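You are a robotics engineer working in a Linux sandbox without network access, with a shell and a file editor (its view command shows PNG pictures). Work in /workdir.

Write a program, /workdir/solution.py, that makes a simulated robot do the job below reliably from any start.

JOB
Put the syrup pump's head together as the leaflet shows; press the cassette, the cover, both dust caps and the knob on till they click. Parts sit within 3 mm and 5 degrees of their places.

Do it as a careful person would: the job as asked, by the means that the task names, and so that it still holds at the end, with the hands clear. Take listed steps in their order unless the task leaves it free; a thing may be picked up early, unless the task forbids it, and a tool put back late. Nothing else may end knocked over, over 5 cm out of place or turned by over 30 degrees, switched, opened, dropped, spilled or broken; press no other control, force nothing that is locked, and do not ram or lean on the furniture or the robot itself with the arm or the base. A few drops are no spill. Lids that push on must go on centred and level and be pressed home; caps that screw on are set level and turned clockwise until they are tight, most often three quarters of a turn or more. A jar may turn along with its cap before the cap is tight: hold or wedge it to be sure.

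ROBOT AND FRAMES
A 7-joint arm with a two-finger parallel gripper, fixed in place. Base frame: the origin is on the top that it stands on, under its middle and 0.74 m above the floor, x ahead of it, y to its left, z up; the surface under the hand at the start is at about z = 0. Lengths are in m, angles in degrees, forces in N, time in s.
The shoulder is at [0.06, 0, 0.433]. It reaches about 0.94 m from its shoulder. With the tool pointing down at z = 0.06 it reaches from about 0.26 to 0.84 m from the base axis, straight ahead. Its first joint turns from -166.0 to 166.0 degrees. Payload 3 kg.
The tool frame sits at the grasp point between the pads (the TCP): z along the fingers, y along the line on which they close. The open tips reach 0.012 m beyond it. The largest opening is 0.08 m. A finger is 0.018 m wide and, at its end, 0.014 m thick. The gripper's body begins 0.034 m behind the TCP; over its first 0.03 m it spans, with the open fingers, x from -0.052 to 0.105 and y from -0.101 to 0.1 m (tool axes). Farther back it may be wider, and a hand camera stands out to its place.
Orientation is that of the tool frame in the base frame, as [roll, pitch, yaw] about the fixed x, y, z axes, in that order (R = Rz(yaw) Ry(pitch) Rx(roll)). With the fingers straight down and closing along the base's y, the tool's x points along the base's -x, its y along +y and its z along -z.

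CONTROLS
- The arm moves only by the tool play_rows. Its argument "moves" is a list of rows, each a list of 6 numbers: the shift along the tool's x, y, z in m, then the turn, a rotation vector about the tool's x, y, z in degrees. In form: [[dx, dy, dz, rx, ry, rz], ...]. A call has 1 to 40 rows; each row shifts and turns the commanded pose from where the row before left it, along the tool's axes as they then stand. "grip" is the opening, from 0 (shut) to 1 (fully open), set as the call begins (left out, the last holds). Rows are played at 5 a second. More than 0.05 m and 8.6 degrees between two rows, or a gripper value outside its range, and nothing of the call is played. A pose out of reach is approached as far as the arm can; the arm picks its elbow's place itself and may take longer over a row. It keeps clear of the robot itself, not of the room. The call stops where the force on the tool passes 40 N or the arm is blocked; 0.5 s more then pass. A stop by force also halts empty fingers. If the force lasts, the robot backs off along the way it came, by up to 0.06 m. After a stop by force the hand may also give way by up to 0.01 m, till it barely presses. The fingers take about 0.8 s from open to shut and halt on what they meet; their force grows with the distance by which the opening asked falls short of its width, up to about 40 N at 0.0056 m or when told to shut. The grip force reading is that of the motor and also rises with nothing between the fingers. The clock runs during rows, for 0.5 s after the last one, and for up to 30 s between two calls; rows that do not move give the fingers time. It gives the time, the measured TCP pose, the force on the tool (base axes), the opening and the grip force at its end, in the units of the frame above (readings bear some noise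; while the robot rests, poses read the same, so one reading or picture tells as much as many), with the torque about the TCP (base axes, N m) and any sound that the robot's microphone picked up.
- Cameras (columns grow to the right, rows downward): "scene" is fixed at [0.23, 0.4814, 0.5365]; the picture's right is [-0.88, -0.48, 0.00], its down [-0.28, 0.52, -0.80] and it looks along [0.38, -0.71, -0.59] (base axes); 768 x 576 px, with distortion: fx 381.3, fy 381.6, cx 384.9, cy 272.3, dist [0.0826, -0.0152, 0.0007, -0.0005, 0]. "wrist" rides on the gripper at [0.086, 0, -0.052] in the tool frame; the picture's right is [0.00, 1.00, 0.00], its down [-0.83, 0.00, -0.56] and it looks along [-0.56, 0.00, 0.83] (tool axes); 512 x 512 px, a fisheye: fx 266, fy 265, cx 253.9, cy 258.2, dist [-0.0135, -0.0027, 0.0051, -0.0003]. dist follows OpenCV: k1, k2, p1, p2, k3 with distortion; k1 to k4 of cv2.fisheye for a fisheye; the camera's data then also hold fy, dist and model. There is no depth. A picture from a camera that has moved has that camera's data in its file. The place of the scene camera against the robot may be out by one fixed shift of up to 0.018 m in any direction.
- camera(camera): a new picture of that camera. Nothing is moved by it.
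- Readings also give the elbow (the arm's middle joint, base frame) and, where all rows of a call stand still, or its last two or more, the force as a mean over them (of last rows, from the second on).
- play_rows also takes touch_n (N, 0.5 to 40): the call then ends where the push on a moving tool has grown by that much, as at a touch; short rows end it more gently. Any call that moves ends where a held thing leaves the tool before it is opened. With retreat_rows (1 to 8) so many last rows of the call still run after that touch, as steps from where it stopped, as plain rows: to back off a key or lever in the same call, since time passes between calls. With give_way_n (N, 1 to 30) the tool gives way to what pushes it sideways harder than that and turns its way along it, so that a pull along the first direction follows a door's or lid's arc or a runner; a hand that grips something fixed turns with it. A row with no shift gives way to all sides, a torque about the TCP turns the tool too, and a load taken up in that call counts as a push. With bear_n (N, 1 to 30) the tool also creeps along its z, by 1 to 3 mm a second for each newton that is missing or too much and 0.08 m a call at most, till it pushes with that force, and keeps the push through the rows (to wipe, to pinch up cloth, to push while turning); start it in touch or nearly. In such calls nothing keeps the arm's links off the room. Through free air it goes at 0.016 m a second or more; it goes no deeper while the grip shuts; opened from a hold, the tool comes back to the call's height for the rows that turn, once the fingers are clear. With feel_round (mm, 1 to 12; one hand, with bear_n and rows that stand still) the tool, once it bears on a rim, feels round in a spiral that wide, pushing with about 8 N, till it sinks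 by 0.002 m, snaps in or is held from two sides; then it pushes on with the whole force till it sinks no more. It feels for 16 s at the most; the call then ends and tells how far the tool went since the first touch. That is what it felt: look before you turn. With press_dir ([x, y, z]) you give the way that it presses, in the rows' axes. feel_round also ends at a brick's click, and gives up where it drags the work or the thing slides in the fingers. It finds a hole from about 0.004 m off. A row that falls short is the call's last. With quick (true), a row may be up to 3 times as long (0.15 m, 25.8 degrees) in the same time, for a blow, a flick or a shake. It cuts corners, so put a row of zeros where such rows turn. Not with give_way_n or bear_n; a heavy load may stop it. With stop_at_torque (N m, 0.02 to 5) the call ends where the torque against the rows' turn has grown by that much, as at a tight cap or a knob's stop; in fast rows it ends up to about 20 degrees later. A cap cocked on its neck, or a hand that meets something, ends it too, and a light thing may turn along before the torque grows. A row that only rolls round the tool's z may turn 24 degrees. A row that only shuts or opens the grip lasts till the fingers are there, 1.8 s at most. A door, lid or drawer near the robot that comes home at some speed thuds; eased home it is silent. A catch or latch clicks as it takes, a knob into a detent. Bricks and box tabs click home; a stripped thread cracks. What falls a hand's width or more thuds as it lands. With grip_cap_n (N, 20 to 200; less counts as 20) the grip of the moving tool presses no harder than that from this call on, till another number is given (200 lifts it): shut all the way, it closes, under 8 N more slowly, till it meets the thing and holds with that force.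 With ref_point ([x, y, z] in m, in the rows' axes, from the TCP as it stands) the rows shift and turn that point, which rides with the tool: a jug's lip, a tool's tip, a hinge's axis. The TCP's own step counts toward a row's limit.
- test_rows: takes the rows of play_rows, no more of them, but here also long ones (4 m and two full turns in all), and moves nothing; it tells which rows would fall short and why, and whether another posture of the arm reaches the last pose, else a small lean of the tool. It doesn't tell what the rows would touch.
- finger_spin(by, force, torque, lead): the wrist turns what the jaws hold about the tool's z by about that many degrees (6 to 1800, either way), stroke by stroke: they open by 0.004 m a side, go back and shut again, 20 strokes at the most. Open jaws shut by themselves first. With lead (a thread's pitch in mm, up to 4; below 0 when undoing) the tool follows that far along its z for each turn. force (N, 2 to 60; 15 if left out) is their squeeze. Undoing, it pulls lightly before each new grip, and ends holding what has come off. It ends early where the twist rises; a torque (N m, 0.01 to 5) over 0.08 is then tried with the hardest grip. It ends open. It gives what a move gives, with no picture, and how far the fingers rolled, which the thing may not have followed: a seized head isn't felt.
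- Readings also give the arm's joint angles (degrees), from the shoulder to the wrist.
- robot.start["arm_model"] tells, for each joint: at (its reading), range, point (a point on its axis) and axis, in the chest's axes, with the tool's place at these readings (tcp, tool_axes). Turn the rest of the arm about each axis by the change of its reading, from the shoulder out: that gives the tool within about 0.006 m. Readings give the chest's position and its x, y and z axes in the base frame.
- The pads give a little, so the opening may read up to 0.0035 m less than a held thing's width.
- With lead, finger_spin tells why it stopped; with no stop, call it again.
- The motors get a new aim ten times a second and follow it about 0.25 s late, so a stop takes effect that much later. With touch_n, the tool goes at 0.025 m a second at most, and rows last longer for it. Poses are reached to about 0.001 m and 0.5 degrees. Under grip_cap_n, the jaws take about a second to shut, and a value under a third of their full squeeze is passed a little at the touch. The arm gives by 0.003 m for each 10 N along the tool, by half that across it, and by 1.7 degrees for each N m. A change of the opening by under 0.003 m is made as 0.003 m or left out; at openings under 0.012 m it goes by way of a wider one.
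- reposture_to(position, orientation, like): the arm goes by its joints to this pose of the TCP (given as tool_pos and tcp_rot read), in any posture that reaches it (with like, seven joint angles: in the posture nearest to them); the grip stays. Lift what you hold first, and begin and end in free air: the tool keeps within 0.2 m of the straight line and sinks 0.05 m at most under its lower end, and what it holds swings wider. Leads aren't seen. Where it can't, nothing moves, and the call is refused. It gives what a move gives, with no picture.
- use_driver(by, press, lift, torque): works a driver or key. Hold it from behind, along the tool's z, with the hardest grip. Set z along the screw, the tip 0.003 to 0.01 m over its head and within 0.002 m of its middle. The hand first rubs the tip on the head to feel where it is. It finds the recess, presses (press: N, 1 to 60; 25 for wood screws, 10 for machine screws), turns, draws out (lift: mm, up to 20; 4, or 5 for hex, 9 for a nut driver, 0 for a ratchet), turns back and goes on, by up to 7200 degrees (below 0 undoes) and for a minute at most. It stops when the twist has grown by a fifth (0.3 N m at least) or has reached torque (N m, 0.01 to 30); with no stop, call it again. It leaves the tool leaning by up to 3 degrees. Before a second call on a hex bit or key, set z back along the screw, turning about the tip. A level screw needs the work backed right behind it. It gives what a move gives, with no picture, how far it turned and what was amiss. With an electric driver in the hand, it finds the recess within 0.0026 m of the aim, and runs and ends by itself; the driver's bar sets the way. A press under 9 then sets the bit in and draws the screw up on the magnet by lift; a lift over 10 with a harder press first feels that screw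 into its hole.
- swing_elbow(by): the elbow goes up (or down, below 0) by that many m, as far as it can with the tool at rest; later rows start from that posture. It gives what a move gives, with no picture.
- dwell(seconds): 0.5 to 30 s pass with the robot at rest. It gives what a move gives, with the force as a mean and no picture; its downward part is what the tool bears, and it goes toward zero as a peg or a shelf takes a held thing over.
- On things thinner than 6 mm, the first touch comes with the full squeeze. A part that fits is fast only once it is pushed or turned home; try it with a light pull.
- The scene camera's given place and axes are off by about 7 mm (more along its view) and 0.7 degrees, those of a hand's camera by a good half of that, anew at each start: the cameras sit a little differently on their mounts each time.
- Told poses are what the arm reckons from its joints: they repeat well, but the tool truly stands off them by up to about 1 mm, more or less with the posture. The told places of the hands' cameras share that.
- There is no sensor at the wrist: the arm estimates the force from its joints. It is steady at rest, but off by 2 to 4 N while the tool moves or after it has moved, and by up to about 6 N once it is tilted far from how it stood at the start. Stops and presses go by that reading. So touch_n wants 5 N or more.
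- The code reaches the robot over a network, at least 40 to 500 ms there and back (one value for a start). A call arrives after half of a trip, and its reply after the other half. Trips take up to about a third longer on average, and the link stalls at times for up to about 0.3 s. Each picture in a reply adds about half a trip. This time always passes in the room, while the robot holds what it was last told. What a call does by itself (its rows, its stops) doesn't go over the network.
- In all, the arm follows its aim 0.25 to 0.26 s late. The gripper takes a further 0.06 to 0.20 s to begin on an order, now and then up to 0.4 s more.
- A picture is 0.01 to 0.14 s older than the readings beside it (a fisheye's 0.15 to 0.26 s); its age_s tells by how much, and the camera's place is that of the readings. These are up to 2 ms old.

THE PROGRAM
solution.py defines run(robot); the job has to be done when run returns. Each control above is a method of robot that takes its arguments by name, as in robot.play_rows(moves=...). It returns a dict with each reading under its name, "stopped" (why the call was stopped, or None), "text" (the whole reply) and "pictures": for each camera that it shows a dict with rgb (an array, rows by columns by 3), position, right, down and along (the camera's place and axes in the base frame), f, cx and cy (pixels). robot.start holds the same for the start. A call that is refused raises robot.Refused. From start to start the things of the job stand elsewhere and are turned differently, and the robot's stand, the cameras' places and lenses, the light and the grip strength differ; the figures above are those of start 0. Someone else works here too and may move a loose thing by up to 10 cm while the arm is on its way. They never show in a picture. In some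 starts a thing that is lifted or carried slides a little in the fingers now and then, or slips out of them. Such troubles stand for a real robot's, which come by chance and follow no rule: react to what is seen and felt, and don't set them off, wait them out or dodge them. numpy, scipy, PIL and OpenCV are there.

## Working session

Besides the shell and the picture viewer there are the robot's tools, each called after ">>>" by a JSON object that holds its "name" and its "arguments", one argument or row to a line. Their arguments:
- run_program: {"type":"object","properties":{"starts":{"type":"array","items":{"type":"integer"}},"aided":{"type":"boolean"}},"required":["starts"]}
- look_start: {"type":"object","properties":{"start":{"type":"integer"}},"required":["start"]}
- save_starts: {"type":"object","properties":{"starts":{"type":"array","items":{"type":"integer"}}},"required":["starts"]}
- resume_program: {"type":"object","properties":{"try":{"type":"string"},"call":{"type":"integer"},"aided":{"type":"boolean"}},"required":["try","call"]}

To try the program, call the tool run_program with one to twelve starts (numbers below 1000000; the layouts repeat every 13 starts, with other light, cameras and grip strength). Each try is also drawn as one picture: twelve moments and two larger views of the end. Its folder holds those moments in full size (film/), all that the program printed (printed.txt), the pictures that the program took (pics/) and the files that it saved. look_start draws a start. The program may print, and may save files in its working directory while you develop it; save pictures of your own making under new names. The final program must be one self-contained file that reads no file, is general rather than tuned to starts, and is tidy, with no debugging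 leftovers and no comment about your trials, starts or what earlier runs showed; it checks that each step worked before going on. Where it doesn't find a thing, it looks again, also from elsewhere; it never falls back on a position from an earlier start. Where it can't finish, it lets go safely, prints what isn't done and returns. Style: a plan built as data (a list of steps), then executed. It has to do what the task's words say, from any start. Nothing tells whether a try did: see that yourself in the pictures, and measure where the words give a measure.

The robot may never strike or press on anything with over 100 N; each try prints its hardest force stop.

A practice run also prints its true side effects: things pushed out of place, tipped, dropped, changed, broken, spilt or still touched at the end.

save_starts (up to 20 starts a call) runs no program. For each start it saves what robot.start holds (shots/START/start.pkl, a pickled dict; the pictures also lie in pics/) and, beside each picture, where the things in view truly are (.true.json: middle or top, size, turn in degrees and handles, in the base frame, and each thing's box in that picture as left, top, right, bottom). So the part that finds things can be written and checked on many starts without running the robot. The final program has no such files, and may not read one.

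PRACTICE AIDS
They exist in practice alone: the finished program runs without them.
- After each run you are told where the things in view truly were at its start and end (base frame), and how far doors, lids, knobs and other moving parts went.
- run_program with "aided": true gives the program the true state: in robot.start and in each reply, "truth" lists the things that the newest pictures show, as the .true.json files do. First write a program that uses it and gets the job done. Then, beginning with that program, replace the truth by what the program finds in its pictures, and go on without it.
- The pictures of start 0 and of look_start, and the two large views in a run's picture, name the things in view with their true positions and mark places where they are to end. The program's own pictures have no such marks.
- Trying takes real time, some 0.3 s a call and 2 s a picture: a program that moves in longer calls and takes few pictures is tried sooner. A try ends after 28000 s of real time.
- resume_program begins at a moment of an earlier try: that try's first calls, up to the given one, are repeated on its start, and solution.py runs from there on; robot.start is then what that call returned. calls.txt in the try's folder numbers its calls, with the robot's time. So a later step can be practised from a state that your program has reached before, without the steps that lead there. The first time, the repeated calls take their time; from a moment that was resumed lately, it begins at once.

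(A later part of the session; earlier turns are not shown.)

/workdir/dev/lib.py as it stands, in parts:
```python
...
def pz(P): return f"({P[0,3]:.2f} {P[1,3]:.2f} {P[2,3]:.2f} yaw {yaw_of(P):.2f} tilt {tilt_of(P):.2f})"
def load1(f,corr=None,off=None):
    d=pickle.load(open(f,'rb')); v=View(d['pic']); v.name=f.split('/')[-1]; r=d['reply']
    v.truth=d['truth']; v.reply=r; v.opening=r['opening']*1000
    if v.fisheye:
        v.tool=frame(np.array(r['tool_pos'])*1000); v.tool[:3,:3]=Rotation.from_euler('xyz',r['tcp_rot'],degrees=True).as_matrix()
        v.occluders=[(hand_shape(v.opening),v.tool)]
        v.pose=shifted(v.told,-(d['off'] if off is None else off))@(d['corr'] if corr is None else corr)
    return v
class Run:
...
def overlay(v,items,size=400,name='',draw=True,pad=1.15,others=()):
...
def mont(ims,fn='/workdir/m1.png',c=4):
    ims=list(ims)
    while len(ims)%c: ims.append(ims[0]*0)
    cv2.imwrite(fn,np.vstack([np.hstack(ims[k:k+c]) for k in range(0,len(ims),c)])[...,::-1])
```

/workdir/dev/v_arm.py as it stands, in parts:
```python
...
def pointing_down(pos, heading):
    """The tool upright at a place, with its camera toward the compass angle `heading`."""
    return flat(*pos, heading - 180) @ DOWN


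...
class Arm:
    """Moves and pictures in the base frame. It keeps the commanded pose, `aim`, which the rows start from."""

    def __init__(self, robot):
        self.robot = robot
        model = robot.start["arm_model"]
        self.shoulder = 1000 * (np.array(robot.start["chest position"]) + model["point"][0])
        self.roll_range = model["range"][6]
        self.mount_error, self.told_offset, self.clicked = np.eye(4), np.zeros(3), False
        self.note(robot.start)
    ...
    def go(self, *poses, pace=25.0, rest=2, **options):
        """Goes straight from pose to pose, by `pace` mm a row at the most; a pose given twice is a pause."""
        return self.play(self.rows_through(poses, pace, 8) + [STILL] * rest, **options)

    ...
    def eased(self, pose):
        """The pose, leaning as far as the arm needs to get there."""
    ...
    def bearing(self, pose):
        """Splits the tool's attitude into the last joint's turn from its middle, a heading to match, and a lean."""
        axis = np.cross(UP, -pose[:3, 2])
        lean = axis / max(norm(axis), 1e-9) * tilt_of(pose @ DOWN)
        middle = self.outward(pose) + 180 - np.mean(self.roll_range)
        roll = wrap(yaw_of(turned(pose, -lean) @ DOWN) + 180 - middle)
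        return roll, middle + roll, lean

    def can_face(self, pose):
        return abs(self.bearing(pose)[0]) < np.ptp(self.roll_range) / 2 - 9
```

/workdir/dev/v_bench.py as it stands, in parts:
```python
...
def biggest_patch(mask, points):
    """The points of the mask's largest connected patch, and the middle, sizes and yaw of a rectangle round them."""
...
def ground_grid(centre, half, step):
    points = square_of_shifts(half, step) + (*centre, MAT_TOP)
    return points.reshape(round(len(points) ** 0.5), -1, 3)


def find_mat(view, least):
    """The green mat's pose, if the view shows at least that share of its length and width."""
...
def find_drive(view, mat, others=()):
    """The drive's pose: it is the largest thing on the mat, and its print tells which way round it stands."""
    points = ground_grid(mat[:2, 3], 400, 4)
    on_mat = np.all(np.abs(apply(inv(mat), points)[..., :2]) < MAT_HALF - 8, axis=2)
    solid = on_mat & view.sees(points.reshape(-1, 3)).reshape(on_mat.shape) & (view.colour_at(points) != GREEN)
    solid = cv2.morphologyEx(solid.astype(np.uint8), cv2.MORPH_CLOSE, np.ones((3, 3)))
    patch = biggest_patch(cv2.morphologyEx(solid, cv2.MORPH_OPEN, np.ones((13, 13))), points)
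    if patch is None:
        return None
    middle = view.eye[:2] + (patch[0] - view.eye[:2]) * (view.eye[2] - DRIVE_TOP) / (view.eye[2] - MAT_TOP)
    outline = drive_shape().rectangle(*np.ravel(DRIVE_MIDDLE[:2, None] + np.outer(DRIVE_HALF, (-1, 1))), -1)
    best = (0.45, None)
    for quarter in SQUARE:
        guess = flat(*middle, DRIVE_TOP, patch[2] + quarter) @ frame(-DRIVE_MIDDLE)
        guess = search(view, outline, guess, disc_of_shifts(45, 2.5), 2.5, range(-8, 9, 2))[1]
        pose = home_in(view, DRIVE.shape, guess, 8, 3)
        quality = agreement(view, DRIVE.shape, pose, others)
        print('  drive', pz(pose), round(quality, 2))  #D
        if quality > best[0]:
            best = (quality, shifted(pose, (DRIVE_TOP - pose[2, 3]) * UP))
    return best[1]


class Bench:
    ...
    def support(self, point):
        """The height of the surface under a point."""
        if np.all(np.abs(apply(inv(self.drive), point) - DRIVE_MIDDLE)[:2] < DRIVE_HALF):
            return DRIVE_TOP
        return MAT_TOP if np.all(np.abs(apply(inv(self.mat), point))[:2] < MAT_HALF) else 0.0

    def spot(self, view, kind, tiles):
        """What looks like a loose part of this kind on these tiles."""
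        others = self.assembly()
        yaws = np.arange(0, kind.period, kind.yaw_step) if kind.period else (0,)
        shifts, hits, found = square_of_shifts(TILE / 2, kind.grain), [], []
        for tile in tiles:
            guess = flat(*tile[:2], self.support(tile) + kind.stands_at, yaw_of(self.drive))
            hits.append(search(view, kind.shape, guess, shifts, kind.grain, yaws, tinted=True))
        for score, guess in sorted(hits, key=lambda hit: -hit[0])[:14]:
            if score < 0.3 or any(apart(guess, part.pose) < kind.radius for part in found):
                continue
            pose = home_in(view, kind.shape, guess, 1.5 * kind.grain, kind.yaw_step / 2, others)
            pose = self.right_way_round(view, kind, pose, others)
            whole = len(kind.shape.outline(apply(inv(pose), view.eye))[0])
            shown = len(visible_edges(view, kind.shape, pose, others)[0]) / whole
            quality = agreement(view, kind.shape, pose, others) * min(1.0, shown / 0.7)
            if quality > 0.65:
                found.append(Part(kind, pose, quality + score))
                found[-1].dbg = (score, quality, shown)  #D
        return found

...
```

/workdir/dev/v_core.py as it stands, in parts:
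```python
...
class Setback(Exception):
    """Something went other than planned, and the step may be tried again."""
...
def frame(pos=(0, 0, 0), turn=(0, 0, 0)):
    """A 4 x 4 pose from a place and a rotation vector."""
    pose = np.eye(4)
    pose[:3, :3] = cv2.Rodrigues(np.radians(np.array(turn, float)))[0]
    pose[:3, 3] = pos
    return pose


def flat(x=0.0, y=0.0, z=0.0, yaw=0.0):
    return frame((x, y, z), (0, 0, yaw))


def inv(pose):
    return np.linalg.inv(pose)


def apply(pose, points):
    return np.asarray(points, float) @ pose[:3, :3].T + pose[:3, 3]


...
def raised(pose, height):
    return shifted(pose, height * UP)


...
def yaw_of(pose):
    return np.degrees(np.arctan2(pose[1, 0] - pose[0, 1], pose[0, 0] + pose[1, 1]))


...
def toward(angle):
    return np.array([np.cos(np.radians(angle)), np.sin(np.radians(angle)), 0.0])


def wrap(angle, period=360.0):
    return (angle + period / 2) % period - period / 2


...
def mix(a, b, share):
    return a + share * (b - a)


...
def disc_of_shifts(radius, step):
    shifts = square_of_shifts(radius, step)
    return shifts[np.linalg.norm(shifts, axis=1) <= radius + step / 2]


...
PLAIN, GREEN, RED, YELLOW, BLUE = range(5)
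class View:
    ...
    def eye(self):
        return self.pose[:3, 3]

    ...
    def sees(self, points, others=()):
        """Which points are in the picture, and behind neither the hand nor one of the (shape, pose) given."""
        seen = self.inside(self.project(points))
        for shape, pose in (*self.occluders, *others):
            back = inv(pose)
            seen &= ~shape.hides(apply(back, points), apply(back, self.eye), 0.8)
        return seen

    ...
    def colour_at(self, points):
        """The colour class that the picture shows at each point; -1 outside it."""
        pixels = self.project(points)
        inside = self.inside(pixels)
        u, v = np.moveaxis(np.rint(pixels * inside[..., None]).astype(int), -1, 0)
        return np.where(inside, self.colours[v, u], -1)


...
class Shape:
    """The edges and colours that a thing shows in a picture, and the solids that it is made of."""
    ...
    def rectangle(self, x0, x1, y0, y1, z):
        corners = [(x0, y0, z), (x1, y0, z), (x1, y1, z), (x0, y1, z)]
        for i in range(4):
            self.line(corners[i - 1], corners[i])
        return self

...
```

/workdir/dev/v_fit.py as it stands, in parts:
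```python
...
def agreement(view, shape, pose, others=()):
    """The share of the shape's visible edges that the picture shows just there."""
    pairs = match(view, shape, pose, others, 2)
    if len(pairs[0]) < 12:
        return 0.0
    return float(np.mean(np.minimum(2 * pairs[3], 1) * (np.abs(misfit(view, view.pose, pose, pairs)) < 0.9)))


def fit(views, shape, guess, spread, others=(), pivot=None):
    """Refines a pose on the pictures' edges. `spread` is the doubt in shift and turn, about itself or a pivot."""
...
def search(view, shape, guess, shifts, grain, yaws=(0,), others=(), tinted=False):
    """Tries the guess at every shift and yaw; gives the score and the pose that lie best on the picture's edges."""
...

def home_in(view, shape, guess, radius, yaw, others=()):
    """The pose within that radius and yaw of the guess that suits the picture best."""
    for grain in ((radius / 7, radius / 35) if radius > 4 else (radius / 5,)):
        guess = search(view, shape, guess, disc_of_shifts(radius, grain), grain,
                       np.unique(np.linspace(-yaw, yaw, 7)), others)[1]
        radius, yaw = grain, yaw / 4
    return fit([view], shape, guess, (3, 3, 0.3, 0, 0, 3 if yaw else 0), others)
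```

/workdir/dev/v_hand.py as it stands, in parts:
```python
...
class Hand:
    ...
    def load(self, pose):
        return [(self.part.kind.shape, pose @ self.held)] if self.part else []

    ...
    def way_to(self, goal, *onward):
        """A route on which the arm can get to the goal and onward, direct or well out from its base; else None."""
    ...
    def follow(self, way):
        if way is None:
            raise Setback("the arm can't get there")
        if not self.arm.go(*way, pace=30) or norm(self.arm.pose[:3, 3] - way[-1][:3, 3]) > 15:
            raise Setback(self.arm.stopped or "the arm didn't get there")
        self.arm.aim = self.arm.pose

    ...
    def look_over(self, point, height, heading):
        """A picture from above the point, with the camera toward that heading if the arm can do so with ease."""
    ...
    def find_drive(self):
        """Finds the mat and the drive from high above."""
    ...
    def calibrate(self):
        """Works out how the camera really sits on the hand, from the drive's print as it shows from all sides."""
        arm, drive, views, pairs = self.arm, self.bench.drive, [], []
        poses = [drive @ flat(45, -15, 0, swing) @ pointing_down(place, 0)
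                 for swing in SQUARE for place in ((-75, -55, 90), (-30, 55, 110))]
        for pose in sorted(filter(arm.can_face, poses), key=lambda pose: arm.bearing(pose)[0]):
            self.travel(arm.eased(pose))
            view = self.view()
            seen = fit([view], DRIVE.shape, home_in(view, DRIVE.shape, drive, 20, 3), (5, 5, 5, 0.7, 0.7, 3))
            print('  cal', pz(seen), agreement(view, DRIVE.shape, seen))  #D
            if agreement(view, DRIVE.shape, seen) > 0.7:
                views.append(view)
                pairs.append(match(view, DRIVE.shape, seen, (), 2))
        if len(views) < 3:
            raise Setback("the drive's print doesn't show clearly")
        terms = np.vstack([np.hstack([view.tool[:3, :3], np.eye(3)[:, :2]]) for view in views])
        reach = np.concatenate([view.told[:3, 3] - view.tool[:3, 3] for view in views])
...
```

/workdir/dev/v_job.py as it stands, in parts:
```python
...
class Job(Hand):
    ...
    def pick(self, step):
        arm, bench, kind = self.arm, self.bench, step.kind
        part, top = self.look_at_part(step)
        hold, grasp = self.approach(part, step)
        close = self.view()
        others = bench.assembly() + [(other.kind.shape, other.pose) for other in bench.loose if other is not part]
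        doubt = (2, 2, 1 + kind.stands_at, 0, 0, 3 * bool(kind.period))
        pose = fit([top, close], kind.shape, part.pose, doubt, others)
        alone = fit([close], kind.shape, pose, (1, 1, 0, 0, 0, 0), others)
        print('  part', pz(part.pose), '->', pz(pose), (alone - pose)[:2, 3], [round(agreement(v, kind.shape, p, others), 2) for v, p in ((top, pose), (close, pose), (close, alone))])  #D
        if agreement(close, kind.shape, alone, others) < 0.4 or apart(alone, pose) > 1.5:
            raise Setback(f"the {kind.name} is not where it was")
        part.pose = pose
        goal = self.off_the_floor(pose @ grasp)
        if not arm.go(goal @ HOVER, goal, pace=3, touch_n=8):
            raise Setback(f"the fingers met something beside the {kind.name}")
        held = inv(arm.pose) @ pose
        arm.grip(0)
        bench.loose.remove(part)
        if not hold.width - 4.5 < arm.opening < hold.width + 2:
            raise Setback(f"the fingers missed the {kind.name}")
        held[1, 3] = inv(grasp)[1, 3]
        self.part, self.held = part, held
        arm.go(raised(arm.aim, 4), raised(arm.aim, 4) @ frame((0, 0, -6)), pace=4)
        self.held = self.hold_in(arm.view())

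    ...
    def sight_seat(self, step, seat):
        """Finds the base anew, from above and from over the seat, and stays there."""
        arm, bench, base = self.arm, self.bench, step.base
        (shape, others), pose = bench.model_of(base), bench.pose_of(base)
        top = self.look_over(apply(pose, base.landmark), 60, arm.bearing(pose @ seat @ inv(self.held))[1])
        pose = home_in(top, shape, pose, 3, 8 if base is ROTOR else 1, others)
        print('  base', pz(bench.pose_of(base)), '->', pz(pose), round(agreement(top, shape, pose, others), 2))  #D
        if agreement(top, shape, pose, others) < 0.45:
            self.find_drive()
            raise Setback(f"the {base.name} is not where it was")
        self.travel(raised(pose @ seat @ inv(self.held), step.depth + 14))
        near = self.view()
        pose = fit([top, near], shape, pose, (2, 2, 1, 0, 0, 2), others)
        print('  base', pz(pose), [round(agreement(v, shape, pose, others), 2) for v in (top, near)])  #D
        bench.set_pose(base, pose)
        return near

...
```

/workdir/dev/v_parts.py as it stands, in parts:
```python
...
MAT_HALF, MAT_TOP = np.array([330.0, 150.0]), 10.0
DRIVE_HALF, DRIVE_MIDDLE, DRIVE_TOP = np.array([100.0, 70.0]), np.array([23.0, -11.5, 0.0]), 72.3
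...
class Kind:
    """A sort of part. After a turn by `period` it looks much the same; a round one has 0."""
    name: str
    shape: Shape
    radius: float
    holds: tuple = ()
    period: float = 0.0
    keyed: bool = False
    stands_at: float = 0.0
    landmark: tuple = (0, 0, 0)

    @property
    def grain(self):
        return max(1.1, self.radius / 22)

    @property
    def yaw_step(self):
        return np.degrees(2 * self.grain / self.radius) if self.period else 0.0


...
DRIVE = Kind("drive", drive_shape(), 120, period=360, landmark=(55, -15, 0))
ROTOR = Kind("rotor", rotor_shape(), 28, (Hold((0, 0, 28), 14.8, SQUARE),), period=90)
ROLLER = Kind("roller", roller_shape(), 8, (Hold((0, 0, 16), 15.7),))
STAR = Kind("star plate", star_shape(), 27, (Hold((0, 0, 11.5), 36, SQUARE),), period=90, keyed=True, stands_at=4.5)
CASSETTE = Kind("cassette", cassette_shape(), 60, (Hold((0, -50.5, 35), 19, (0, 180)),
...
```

```bash
cd /workdir/dev; mkdir -p old/c5a; cp v_*.py old/c5a/; python3 - <<'E'
import re
def sub(fn,a,b,n=1):
    s=open(fn).read(); assert s.count(a)>=1,(fn,a); 
    if n==1: assert s.count(a)==1,(fn,a,s.count(a))
    open(fn,'w').write(s.replace(a,b))
sub('v_fit.py','''def home_in(view, shape, guess, radius, yaw, others=()):
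    """The pose within that radius and yaw of the guess that suits the picture best."""''','''def home_in(view, shape, guess, radius, yaw, rise, others=()):
    """The pose within that radius, yaw and rise of the guess that suits the picture best."""''')
sub('v_fit.py','(3, 3, 0.3, 0, 0, 3 if yaw else 0)','(3, 3, rise, 0, 0, 3 if yaw else 0)')
sub('v_bench.py','home_in(view, DRIVE.shape, guess, 8, 3)','home_in(view, DRIVE.shape, guess, 8, 3, 5)')
sub('v_bench.py','1.5 * kind.grain, kind.yaw_step / 2, others)','1.5 * kind.grain, kind.yaw_step / 2, 0.3, others)')
sub('v_bench.py','''        for tile in tiles:
            guess = flat(*tile[:2], self.support(tile) + kind.stands_at, yaw_of(self.drive))''','''        for tile, height in product(tiles, kind.stands_at):
            guess = flat(*tile[:2], self.support(tile) + height, yaw_of(self.drive))''')
sub('v_parts.py','stands_at: float = 0.0','stands_at: tuple = (0,)')
sub('v_parts.py','stands_at=4.5','stands_at=(9, 0)')
sub('v_hand.py','home_in(view, DRIVE.shape, drive, 20, 3)','home_in(view, DRIVE.shape, drive, 20, 3, 5)')
sub('v_job.py','8 if base is ROTOR else 1, others)','8 if base is ROTOR else 1, 1, others)')
sub('v_job.py','doubt = (2, 2, 1 + kind.stands_at, 0, 0, 3 * bool(kind.period))','doubt = (2, 2, 1.5, 0, 0, 3 * bool(kind.period))')
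E
cat > t.py <<'E'
from lib import *
import time
for run in ('014_start18','014_start22','014_start25','014_start13','013_start6'):
    R=Run('/workdir/runs/'+run); print(run,len(R))
    v=R[1]; mat=find_mat(v,0.85); 
    print('mat',None if mat is None else pz(mat))
    if mat is None: continue
    d=find_drive(v,mat); print('drive',None if d is None else pz(d),[t for t in v.truth if 'drive' in t['name']])
    if d is None: continue
    for i in range(2,9):
        if i>=len(R): break
        v=load1(R.f[i],np.eye(4),np.zeros(3))
        s=fit([v],DRIVE.shape,home_in(v,DRIVE.shape,d,20,3,5),(5,5,5,.7,.7,3)); print('  ',i,pz(s),round(agreement(v,DRIVE.shape,s),2))
E
python3 t.py
```

```text
014_start18 11
mat (500.17 -44.67 10.00 yaw 178.64 tilt 0.00)
  drive (527.73 -119.88 73.35 yaw 173.85 tilt 0.00) 0.18
  drive (484.90 -104.48 75.23 yaw -87.25 tilt 0.00) 0.03
  drive (476.05 -80.47 69.52 yaw 1.69 tilt 0.00) 0.18
  drive (447.77 -146.62 73.18 yaw 89.29 tilt 0.00) 0.13
drive None [{'name': 'pump drive', 'centre': [0.499, -0.112, 0.063], 'size': [0.2, 0.14, 0.106], 'yaw': 179.0, 'tilt': 0, 'foot_top_z': [0.01, 0.116]}]
014_start22 9
mat (341.00 -367.00 10.00 yaw 135.00 tilt 0.00)
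  drive (307.80 -434.34 67.55 yaw 135.68 tilt 0.00) 0.82
  drive (376.01 -401.10 75.75 yaw -131.02 tilt 0.00) 0.35
  drive (306.31 -382.11 66.98 yaw -45.03 tilt 0.00) 0.36
  drive (323.58 -410.41 81.46 yaw 42.64 tilt 0.00) 0.14
drive (307.80 -434.34 72.30 yaw 135.68 tilt 0.00) [{'name': 'pump drive', 'centre': [0.301, -0.414, 0.063], 'size': [0.2, 0.14, 0.106], 'yaw': 135.0, 'tilt': 0, 'foot_top_z': [0.01, 0.116]}]
   2 (307.00 -435.30 64.76 yaw 135.25 tilt 0.17) 1.0
   3 (306.84 -435.04 67.57 yaw 134.15 tilt 1.73) 0.65
   4 (306.46 -439.03 65.33 yaw 135.15 tilt 0.60) 1.0
   5 (302.16 -436.41 72.89 yaw 134.35 tilt 0.85) 0.51
   6 (306.97 -436.28 71.87 yaw 134.27 tilt 1.38) 0.57
   7 (309.06 -439.58 67.70 yaw 134.86 tilt 2.12) 0.78
   8 (312.19 -434.92 71.46 yaw 133.75 tilt 1.44) 0.68
014_start25 69
mat (450.91 -56.62 10.00 yaw 179.50 tilt 0.00)
  drive (472.45 -132.57 72.39 yaw 178.92 tilt 0.00) 0.51
  drive (502.02 -58.17 73.96 yaw -86.21 tilt 0.00) 0.27
  drive (427.44 -91.84 72.59 yaw 2.03 tilt 0.00) 0.27
  drive (468.31 -119.56 71.61 yaw 92.11 tilt 0.00) 0.32
drive (472.45 -132.57 72.30 yaw 178.92 tilt 0.00) [{'name': 'pump drive', 'centre': [0.453, -0.124, 0.063], 'size': [0.2, 0.14, 0.106], 'yaw': 180.0, 'tilt': 0, 'foot_top_z': [0.01, 0.116]}]
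   2 (474.73 -131.55 75.91 yaw 179.36 tilt 0.78) 1.0
   3 (474.53 -131.42 75.42 yaw 179.55 tilt 0.56) 1.0
   4 (471.86 -136.64 76.31 yaw 179.51 tilt 0.34) 0.99
   5 (472.01 -136.85 75.43 yaw 179.56 tilt 0.19) 0.99
   6 (477.01 -139.38 77.02 yaw 179.52 tilt 0.80) 1.0
   7 (477.08 -139.73 75.98 yaw 179.39 tilt 0.51) 0.97
   8 (479.62 -134.38 75.71 yaw 179.50 tilt 0.61) 0.85
014_start13 106
mat (453.52 -5.91 10.00 yaw 178.55 tilt 0.00)
  drive (430.94 -39.83 67.12 yaw 0.28 tilt 0.00) 0.28
  drive (474.99 -109.00 73.59 yaw 88.89 tilt 0.00) 0.22
  drive (475.14 -81.05 71.16 yaw 177.95 tilt 0.00) 0.45
  drive (506.02 -7.25 72.35 yaw -87.07 tilt 0.00) 0.31
drive None [{'name': 'pump drive', 'centre': [0.457, -0.07, 0.063], 'size': [0.2, 0.14, 0.106], 'yaw': 179.0, 'tilt': 0, 'foot_top_z': [0.01, 0.116]}]
013_start6 122
mat (336.77 -362.98 10.00 yaw 135.26 tilt 0.00)
  drive (302.72 -430.38 69.15 yaw 135.82 tilt 0.00) 0.84
  drive (368.07 -399.16 83.14 yaw -136.73 tilt 0.00) 0.27
  drive (301.11 -378.43 68.56 yaw -44.92 tilt 0.00) 0.35
  drive (327.95 -413.70 73.66 yaw 44.66 tilt 0.00) 0.13
drive (302.72 -430.38 72.30 yaw 135.82 tilt 0.00) [{'name': 'pump drive', 'centre': [0.301, -0.414, 0.063], 'size': [0.2, 0.14, 0.106], 'yaw': 135.0, 'tilt': 0, 'foot_top_z': [0.01, 0.116]}]
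   2 (301.00 -431.93 66.79 yaw 135.11 tilt 0.17) 1.0
   3 (301.27 -431.87 67.13 yaw 135.22 tilt 0.30) 1.0
   4 (302.76 -443.22 67.04 yaw 135.22 tilt 0.33) 1.0
   5 (302.77 -442.96 66.79 yaw 135.18 tilt 0.26) 1.0
   6 (314.32 -441.58 67.26 yaw 135.15 tilt 0.45) 1.0
   7 (314.13 -441.48 66.87 yaw 135.21 tilt 0.15) 1.0
   8 (313.48 -429.58 72.88 yaw 133.70 tilt 1.44) 0.69
```

```bash
cd /workdir/dev; cat > t.py <<'E'
from lib import *
ims=[]
for run in ('014_start18','014_start13','014_start25'):
    R=Run('/workdir/runs/'+run); v=R[1]
    t=[t for t in v.truth if 'drive' in t['name']][0]
    P=flat(t['centre'][0]*1000,t['centre'][1]*1000,DRIVE_TOP,t['yaw'])@frame(-DRIVE_MIDDLE)
    ims.append(v.rgb); ims.append(overlay(v,[(DRIVE.shape,P)],512,pad=1.4))
mont(ims,c=2)
E
python3 t.py
```

```text
(no output)
```

View /workdir/m1.png

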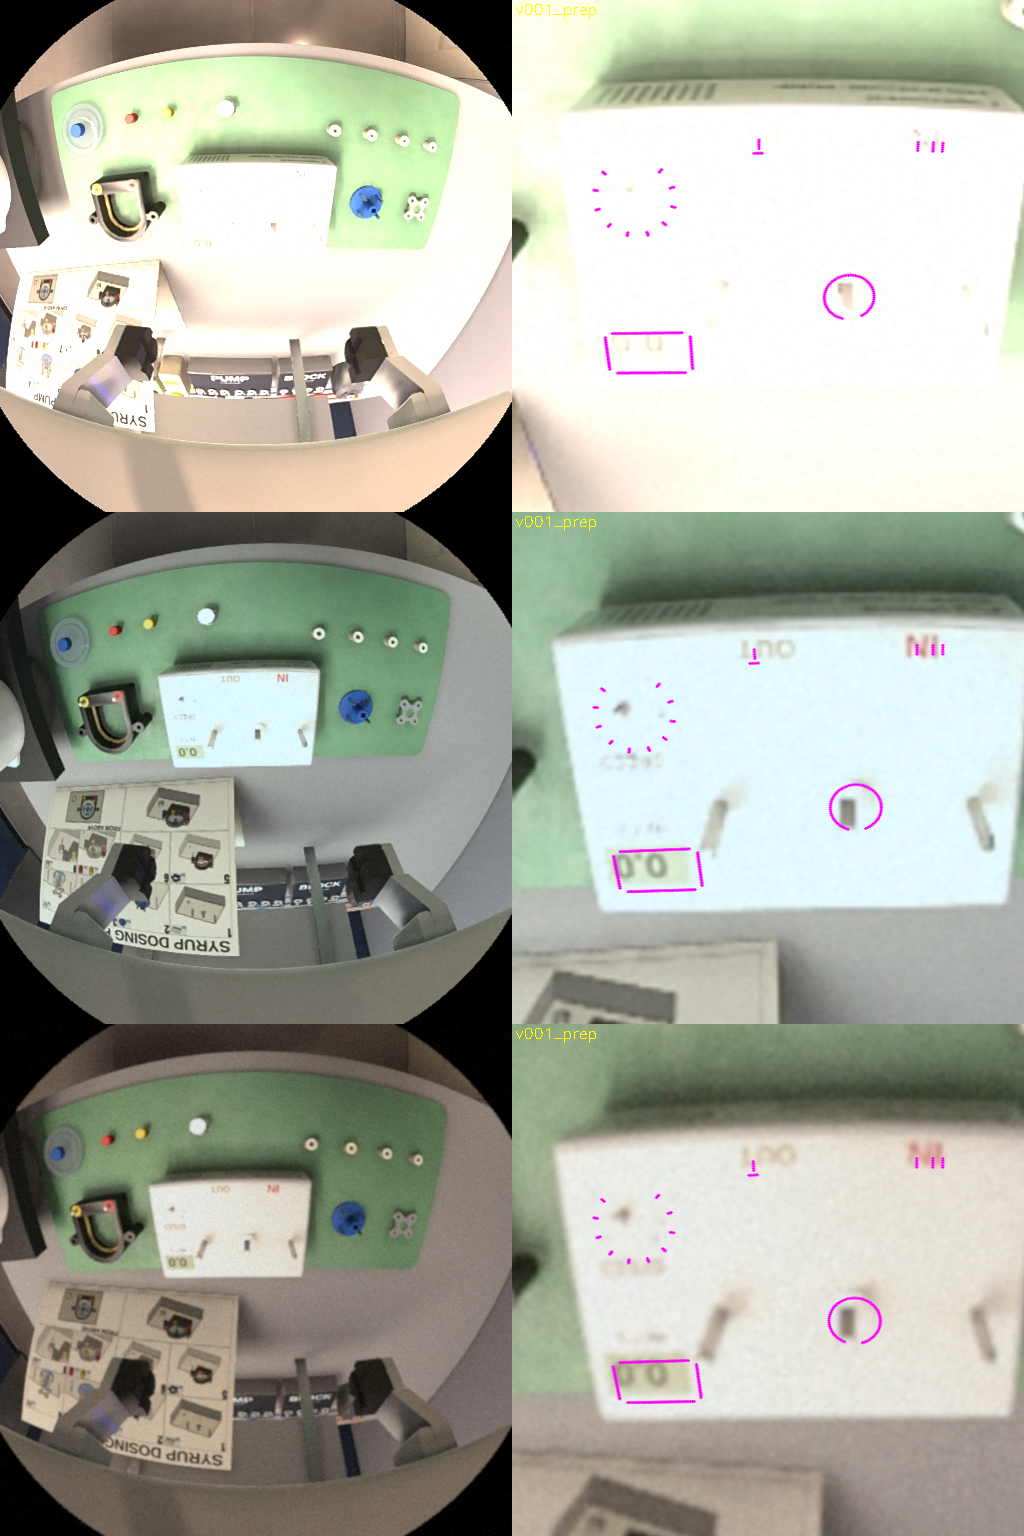

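```bash
cd /workdir/dev; ls ../shots | tr '\n' ' '; cat > t.py <<'E'
from lib import *
ims=[]
for s in sorted(map(int,os.listdir('/workdir/shots'))):
    d=pickle.load(open(f'/workdir/shots/{s}/start.pkl','rb'))
    im=np.asarray(d['pictures']['wrist']['rgb']); sc=np.asarray(d['pictures']['scene']['rgb'])
    print(s,'wrist mean',int(im.mean()),'sat',round((im.min(2)>245).mean(),3),'scene',int(sc.mean()),round((sc.min(2)>245).mean(),3),end=' | ')
    im=cv2.resize(im,(200,200),interpolation=cv2.INTER_AREA); cv2.putText(im,str(s),(3,14),0,0.5,(255,255,0),1); ims.append(im)
mont(ims,c=7)
R=Run('/workdir/runs/014_start18')
mont([cv2.resize(R[i].rgb,(340,340),interpolation=cv2.INTER_AREA) for i in range(len(R))],'/workdir/m2.png',4)
E
python3 t.py
```

```text
0 1 10 11 12 13 14 15 16 17 18 19 2 20 21 22 23 24 25 26 27 28 29 3 30 31 32 4 5 6 7 8 9 0 wrist mean 91 sat 0.0 scene 103 0.001 | 1 wrist mean 104 sat 0.0 scene 112 0.004 | 2 wrist mean 88 sat 0.0 scene 93 0.0 | 3 wrist mean 106 sat 0.0 scene 113 0.005 | 4 wrist mean 95 sat 0.002 scene 100 0.003 | 5 wrist mean 104 sat 0.0 scene 109 0.033 | 6 wrist mean 92 sat 0.0 scene 107 0.0 | 7 wrist mean 91 sat 0.0 scene 97 0.0 | 8 wrist mean 121 sat 0.0 scene 119 0.002 | 9 wrist mean 91 sat 0.001 scene 112 0.004 | 10 wrist mean 106 sat 0.017 scene 110 0.0 | 11 wrist mean 105 sat 0.012 scene 124 0.031 | 12 wrist mean 83 sat 0.0 scene 108 0.007 | 13 wrist mean 104 sat 0.0 scene 109 0.0 | 14 wrist mean 107 sat 0.0 scene 106 0.001 | 15 wrist mean 94 sat 0.0 scene 92 0.0 | 16 wrist mean 113 sat 0.001 scene 116 0.0 | 17 wrist mean 101 sat 0.0 scene 111 0.022 | 18 wrist mean 176 sat 0.173 scene 105 0.009 | 19 wrist mean 109 sat 0.002 scene 104 0.0 | 20 wrist mean 120 sat 0.025 scene 108 0.001 | 21 wrist mean 102 sat 0.0 scene 103 0.001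 | 22 wrist mean 90 sat 0.001 scene 127 0.016 | 23 wrist mean 114 sat 0.015 scene 122 0.0 | 24 wrist mean 99 sat 0.002 scene 130 0.027 | 25 wrist mean 80 sat 0.0 scene 98 0.0 | 26 wrist mean 112 sat 0.0 scene 101 0.001 | 27 wrist mean 102 sat 0.0 scene 101 0.0 | 28 wrist mean 89 sat 0.0 scene 102 0.002 | 29 wrist mean 90 sat 0.0 scene 103 0.003 | 30 wrist mean 96 sat 0.0 scene 106 0.0 | 31 wrist mean 109 sat 0.0 scene 112 0.005 | 32 wrist mean 91 sat 0.0 scene 99 0.0 | 
```

View /workdir/m1.png

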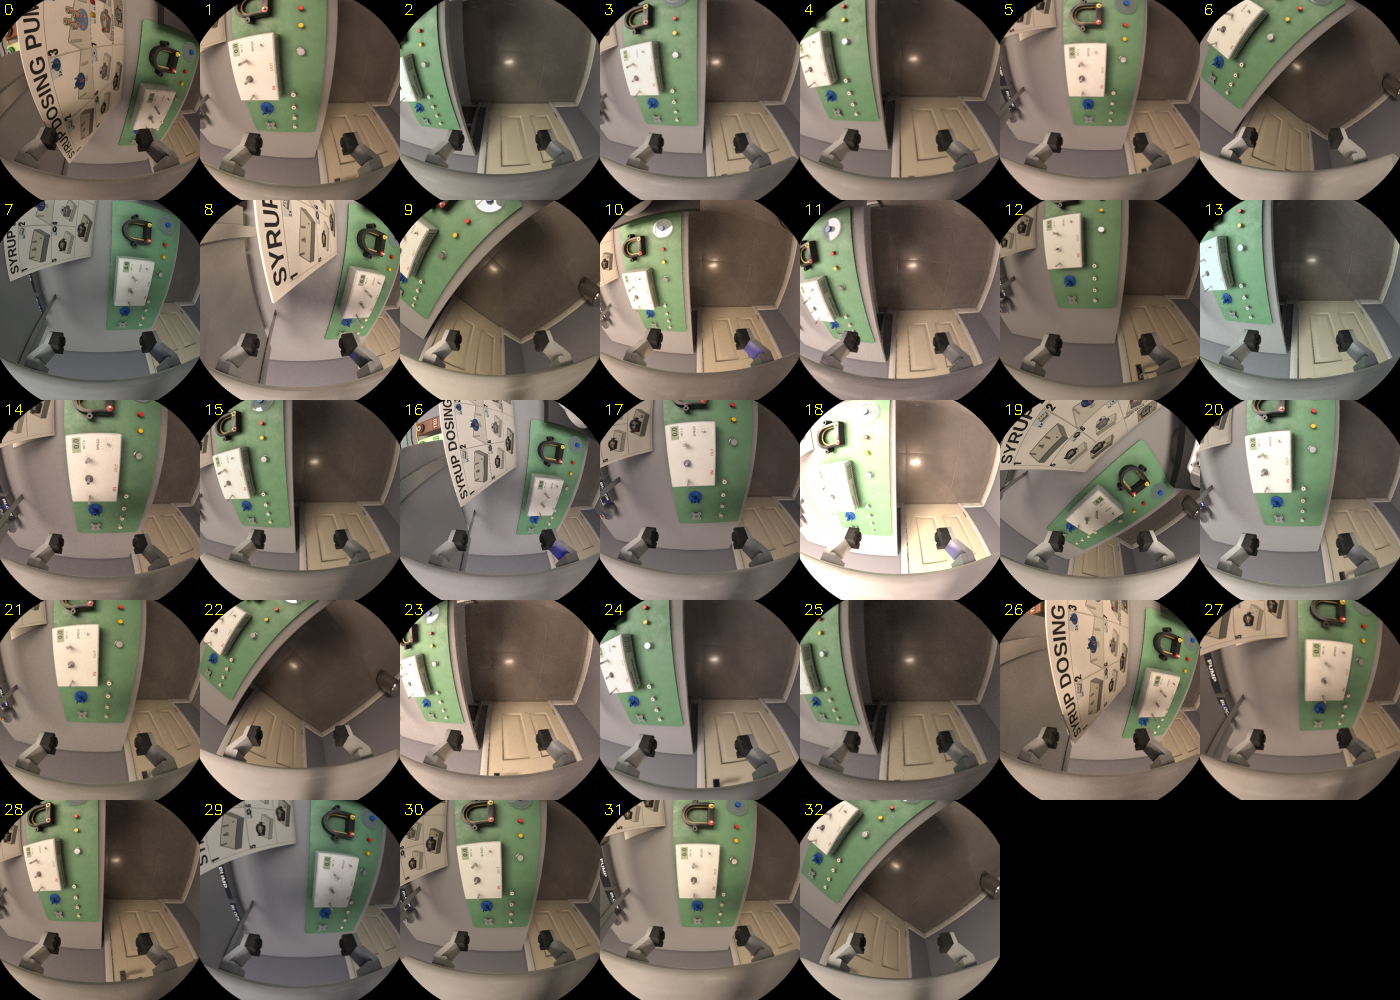

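View /workdir/m2.png

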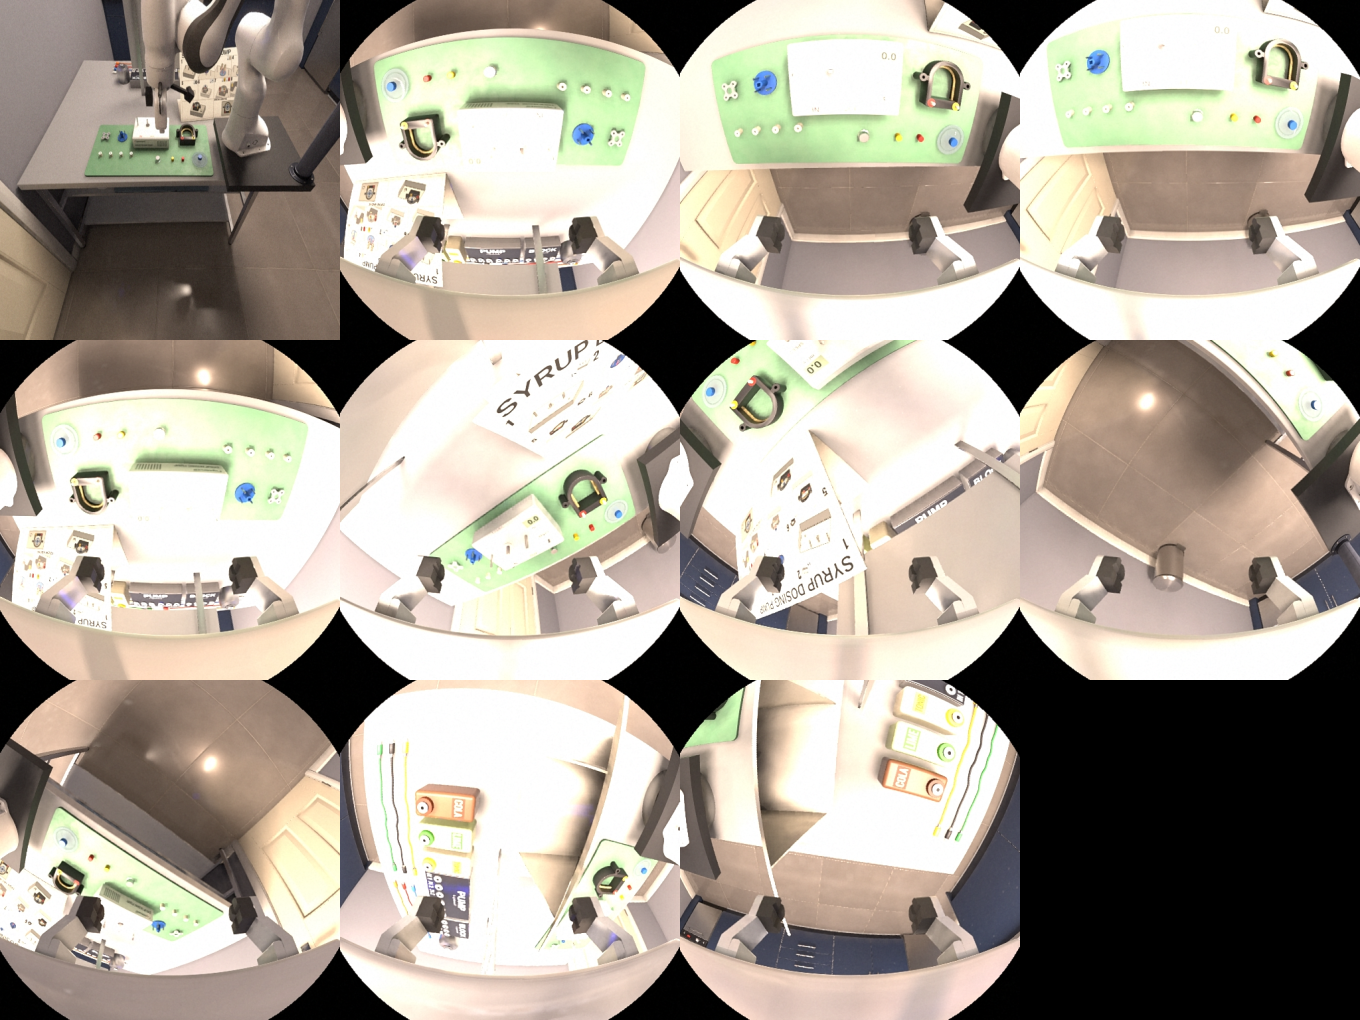

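```bash
cd /workdir/dev; cat > ed.py <<'E'
def sub(fn,a,b):
    s=open(fn).read(); assert s.count(a)==1,(fn,a,s.count(a))
    open(fn,'w').write(s.replace(a,b))
def between(fn,a,b,new):
    s=open(fn).read(); assert s.count(a)==1,(fn,a,s.count(a)); i=s.index(a); j=len(s) if b is None else s.index(b,i+len(a))
    open(fn,'w').write(s[:i]+new+s[j:])
E
python3 - <<'E'
from ed import *
between('v_bench.py','def find_drive(view','class Bench:','''def find_case(view, mat):
    """The middle and the long axis of the drive's top: it is the largest thing on the mat."""
    points = ground_grid(mat[:2, 3], 400, 4)
    on_mat = np.all(np.abs(apply(inv(mat), points)[..., :2]) < MAT_HALF - 8, axis=2)
    solid = on_mat & view.sees(points.reshape(-1, 3)).reshape(on_mat.shape) & (view.colour_at(points) != GREEN)
    solid = cv2.morphologyEx(solid.astype(np.uint8), cv2.MORPH_CLOSE, np.ones((3, 3)))
    patch = biggest_patch(cv2.morphologyEx(solid, cv2.MORPH_OPEN, np.ones((13, 13))), points)
    if patch is None:
        return None
    middle = mix(view.eye[:2], patch[0], (view.eye[2] - DRIVE_TOP) / (view.eye[2] - MAT_TOP))
    outline = Shape().rectangle(*np.outer(DRIVE_HALF, (-1, 1)).ravel(), -1)
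    hits = [search(view, outline, flat(*middle, DRIVE_TOP, patch[2] + quarter), disc_of_shifts(60, 2.5), 2.5,
                   range(-8, 9, 2)) for quarter in (0, 90)]
    print('  case', [(round(s, 2), pz(p)) for s, p in hits])  #D
    score, case = max(hits, key=lambda hit: hit[0])
    return case if score > 0.2 else None


def read_drive(view, guesses, others=()):
    """The drive's pose by its print, near one of the guesses, and how well the picture agrees with it."""
    poses = [fit([view], DRIVE.shape, home_in(view, DRIVE.shape, raised(guess, rise), 20, 3, 2, others),
                 (5, 5, 5, 0.7, 0.7, 3), others) for guess in guesses for rise in (0, -4, 4, -8, 8)]
    return max(((pose, agreement(view, DRIVE.shape, pose, others)) for pose in poses), key=lambda hit: hit[1])


''')
between('v_hand.py','    def find_drive(self):','    def calibrate','''    def overviews(self):
        """Yields pictures from high above: where the mat seems to be, and then all round."""
        arm = self.arm
        rough = self.bench.mat if self.bench.mat is not None else find_mat(arm.view("scene"), 0.6)
        guesses = [flat(*480 * toward(angle), angle) for angle in (0, -40, 40, -80, 80)]
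        for guess, side in product(([rough] if rough is not None else []) + guesses, (-90, 90)):
            pose = arm.eased(pointing_down((*guess[:2, 3], 330), yaw_of(guess) + side))
            arm.go(arm.eased(raised(arm.aim, max(0, 330 - arm.aim[2, 3]))), rest=0)
            way = arm.can_face(pose) and self.way_to(pose)
            if way:
                self.follow(way)
                yield self.view()

    def find_drive(self):
        """Finds the mat and the drive's case from afar, and from close by which way round it stands."""
        bench = self.bench
        for view in self.overviews():
            mat = find_mat(view, 0.85)
            case = None if mat is None else find_case(view, mat)
            if case is None:
                continue
            close = self.look_over(case[:3, 3], 110, self.arm.bearing(self.arm.aim)[1])
            drive, quality = read_drive(close, [case @ flat(yaw=yaw) @ frame(-DRIVE_MIDDLE) for yaw in (0, 180)])
            print('  drive', pz(drive), quality)  #D
            if quality > 0.5:
                bench.drive = flat(*drive[:2, 3], DRIVE_TOP, yaw_of(drive))
                bench.mat = mat @ flat(yaw=180 * (abs(wrap(yaw_of(mat) - yaw_of(drive))) > 90))
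                return
        raise Setback("the drive is nowhere to be seen")

''')
between('v_hand.py','            seen = fit([view], DRIVE.shape','                views.append(view)','''            seen, quality = read_drive(view, [drive])
            print('  cal', pz(seen), quality)  #D
            if quality > 0.7:
''')
E
cat > t.py <<'E'
from lib import *
import time
for run in sorted(os.listdir('/workdir/runs'))[5:]:
    R=Run('/workdir/runs/'+run)
    try: v=R[1]
    except Exception as e: continue
    mat=find_mat(v,0.85)
    t=[t for t in v.truth if 'drive' in t['name']][0]
    print(run,t['centre'],t['yaw'],end=' ')
    if mat is None: print('nomat'); continue
    c=find_case(v,mat)
R=Run('/workdir/runs/014_start22'); d=flat(307.8,-434.3,72.3,135.7)
for i in range(2,9):
    v=load1(R.f[i],np.eye(4),np.zeros(3)); t=time.time(); s,q=read_drive(v,[d]); print(i,pz(s),q,time.time()-t)
E
python3 t.py
```

```text
008_start5 [0.499, -0.112, 0.063] 179.0   case [(0.83, '(494.81 -116.12 72.30 yaw 178.00 tilt 0.00)'), (0.45, '(524.81 -86.12 72.30 yaw -92.00 tilt 0.00)')]
009_start12 [0.453, -0.124, 0.063] 180.0   case [(0.89, '(453.27 -125.14 72.30 yaw 0.00 tilt 0.00)'), (0.44, '(423.27 -155.14 72.30 yaw 90.00 tilt 0.00)')]
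009_start5 [0.499, -0.112, 0.063] 179.0   case [(0.82, '(494.94 -116.44 72.30 yaw 178.00 tilt 0.00)'), (0.44, '(524.94 -86.44 72.30 yaw -92.00 tilt 0.00)')]
010_start0 [0.457, -0.07, 0.063] 179.0   case [(0.86, '(456.52 -59.91 72.30 yaw 178.00 tilt 0.00)'), (0.43, '(486.52 -32.41 72.30 yaw -94.00 tilt 0.00)')]
010_start12 [0.453, -0.124, 0.063] 180.0   case [(0.89, '(453.33 -126.49 72.30 yaw 180.00 tilt 0.00)'), (0.45, '(423.33 -156.49 72.30 yaw -90.00 tilt 0.00)')]
010_start2 [0.477, -0.115, 0.063] -179.0   case [(0.77, '(475.56 -115.35 72.30 yaw 180.00 tilt 0.00)'), (0.43, '(503.06 -145.35 72.30 yaw -90.00 tilt 0.00)')]
010_start6 [0.301, -0.414, 0.063] 135.0   case [(0.75, '(299.14 -407.86 72.30 yaw 135.00 tilt 0.00)'), (0.42, '(291.64 -445.36 72.30 yaw -137.00 tilt 0.00)')]
013_start0 [0.457, -0.07, 0.063] 179.0   case [(0.87, '(456.74 -60.07 72.30 yaw 178.00 tilt 0.00)'), (0.43, '(486.74 -32.57 72.30 yaw -94.00 tilt 0.00)')]
013_start12 [0.453, -0.124, 0.063] 180.0   case [(0.89, '(453.39 -126.46 72.30 yaw 180.00 tilt 0.00)'), (0.45, '(423.39 -156.46 72.30 yaw -90.00 tilt 0.00)')]
013_start2 [0.477, -0.115, 0.063] -179.0   case [(0.77, '(475.49 -115.25 72.30 yaw 180.00 tilt 0.00)'), (0.43, '(502.99 -145.25 72.30 yaw -90.00 tilt 0.00)')]
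013_start6 [0.301, -0.414, 0.063] 135.0   case [(0.76, '(300.67 -408.65 72.30 yaw 135.00 tilt 0.00)'), (0.42, '(293.17 -446.15 72.30 yaw -135.00 tilt 0.00)')]
014_start13 [0.457, -0.07, 0.063] 179.0   case [(0.83, '(454.55 -66.61 72.30 yaw -2.00 tilt 0.00)'), (0.41, '(484.55 -36.61 72.30 yaw 86.00 tilt 0.00)')]
014_start14 [0.468, -0.077, 0.063] -180.0   case [(0.77, '(473.40 -68.99 72.30 yaw 180.00 tilt 0.00)'), (0.41, '(498.40 -36.49 72.30 yaw -90.00 tilt 0.00)')]
014_start17 [0.46, -0.116, 0.063] -178.0   case [(0.79, '(466.88 -119.26 72.30 yaw 2.05 tilt 0.00)'), (0.42, '(439.38 -86.76 72.30 yaw 90.05 tilt 0.00)')]
014_start18 [0.499, -0.112, 0.063] 179.0   case [(0.46, '(495.29 -104.99 72.30 yaw 178.00 tilt 0.00)'), (0.31, '(525.29 -107.49 72.30 yaw -92.00 tilt 0.00)')]
014_start22 [0.301, -0.414, 0.063] 135.0   case [(0.76, '(306.03 -411.89 72.30 yaw 135.00 tilt 0.00)'), (0.42, '(296.03 -449.39 72.30 yaw -137.00 tilt 0.00)')]
014_start25 [0.453, -0.124, 0.063] 180.0   case [(0.85, '(451.31 -117.78 72.30 yaw 180.00 tilt 0.00)'), (0.41, '(483.81 -87.78 72.30 yaw -92.00 tilt 0.00)')]
2 (306.98 -435.28 64.77 yaw 135.22 tilt 0.16) 1.0 0.24324870109558105
3 (306.48 -435.44 65.05 yaw 135.10 tilt 0.27) 0.9710474014282227 0.24467253684997559
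4 (306.45 -439.03 65.34 yaw 135.15 tilt 0.61) 1.0 0.24421286582946777
5 (306.31 -438.64 65.08 yaw 135.15 tilt 0.40) 1.0 0.22845053672790527
6 (310.17 -439.32 65.66 yaw 135.14 tilt 0.51) 1.0 0.24072670936584473
7 (309.55 -439.21 65.04 yaw 135.12 tilt 0.43) 1.0 0.21837878227233887
8 (309.84 -436.03 64.81 yaw 134.99 tilt 0.32) 0.9558188319206238 0.23836255073547363
```

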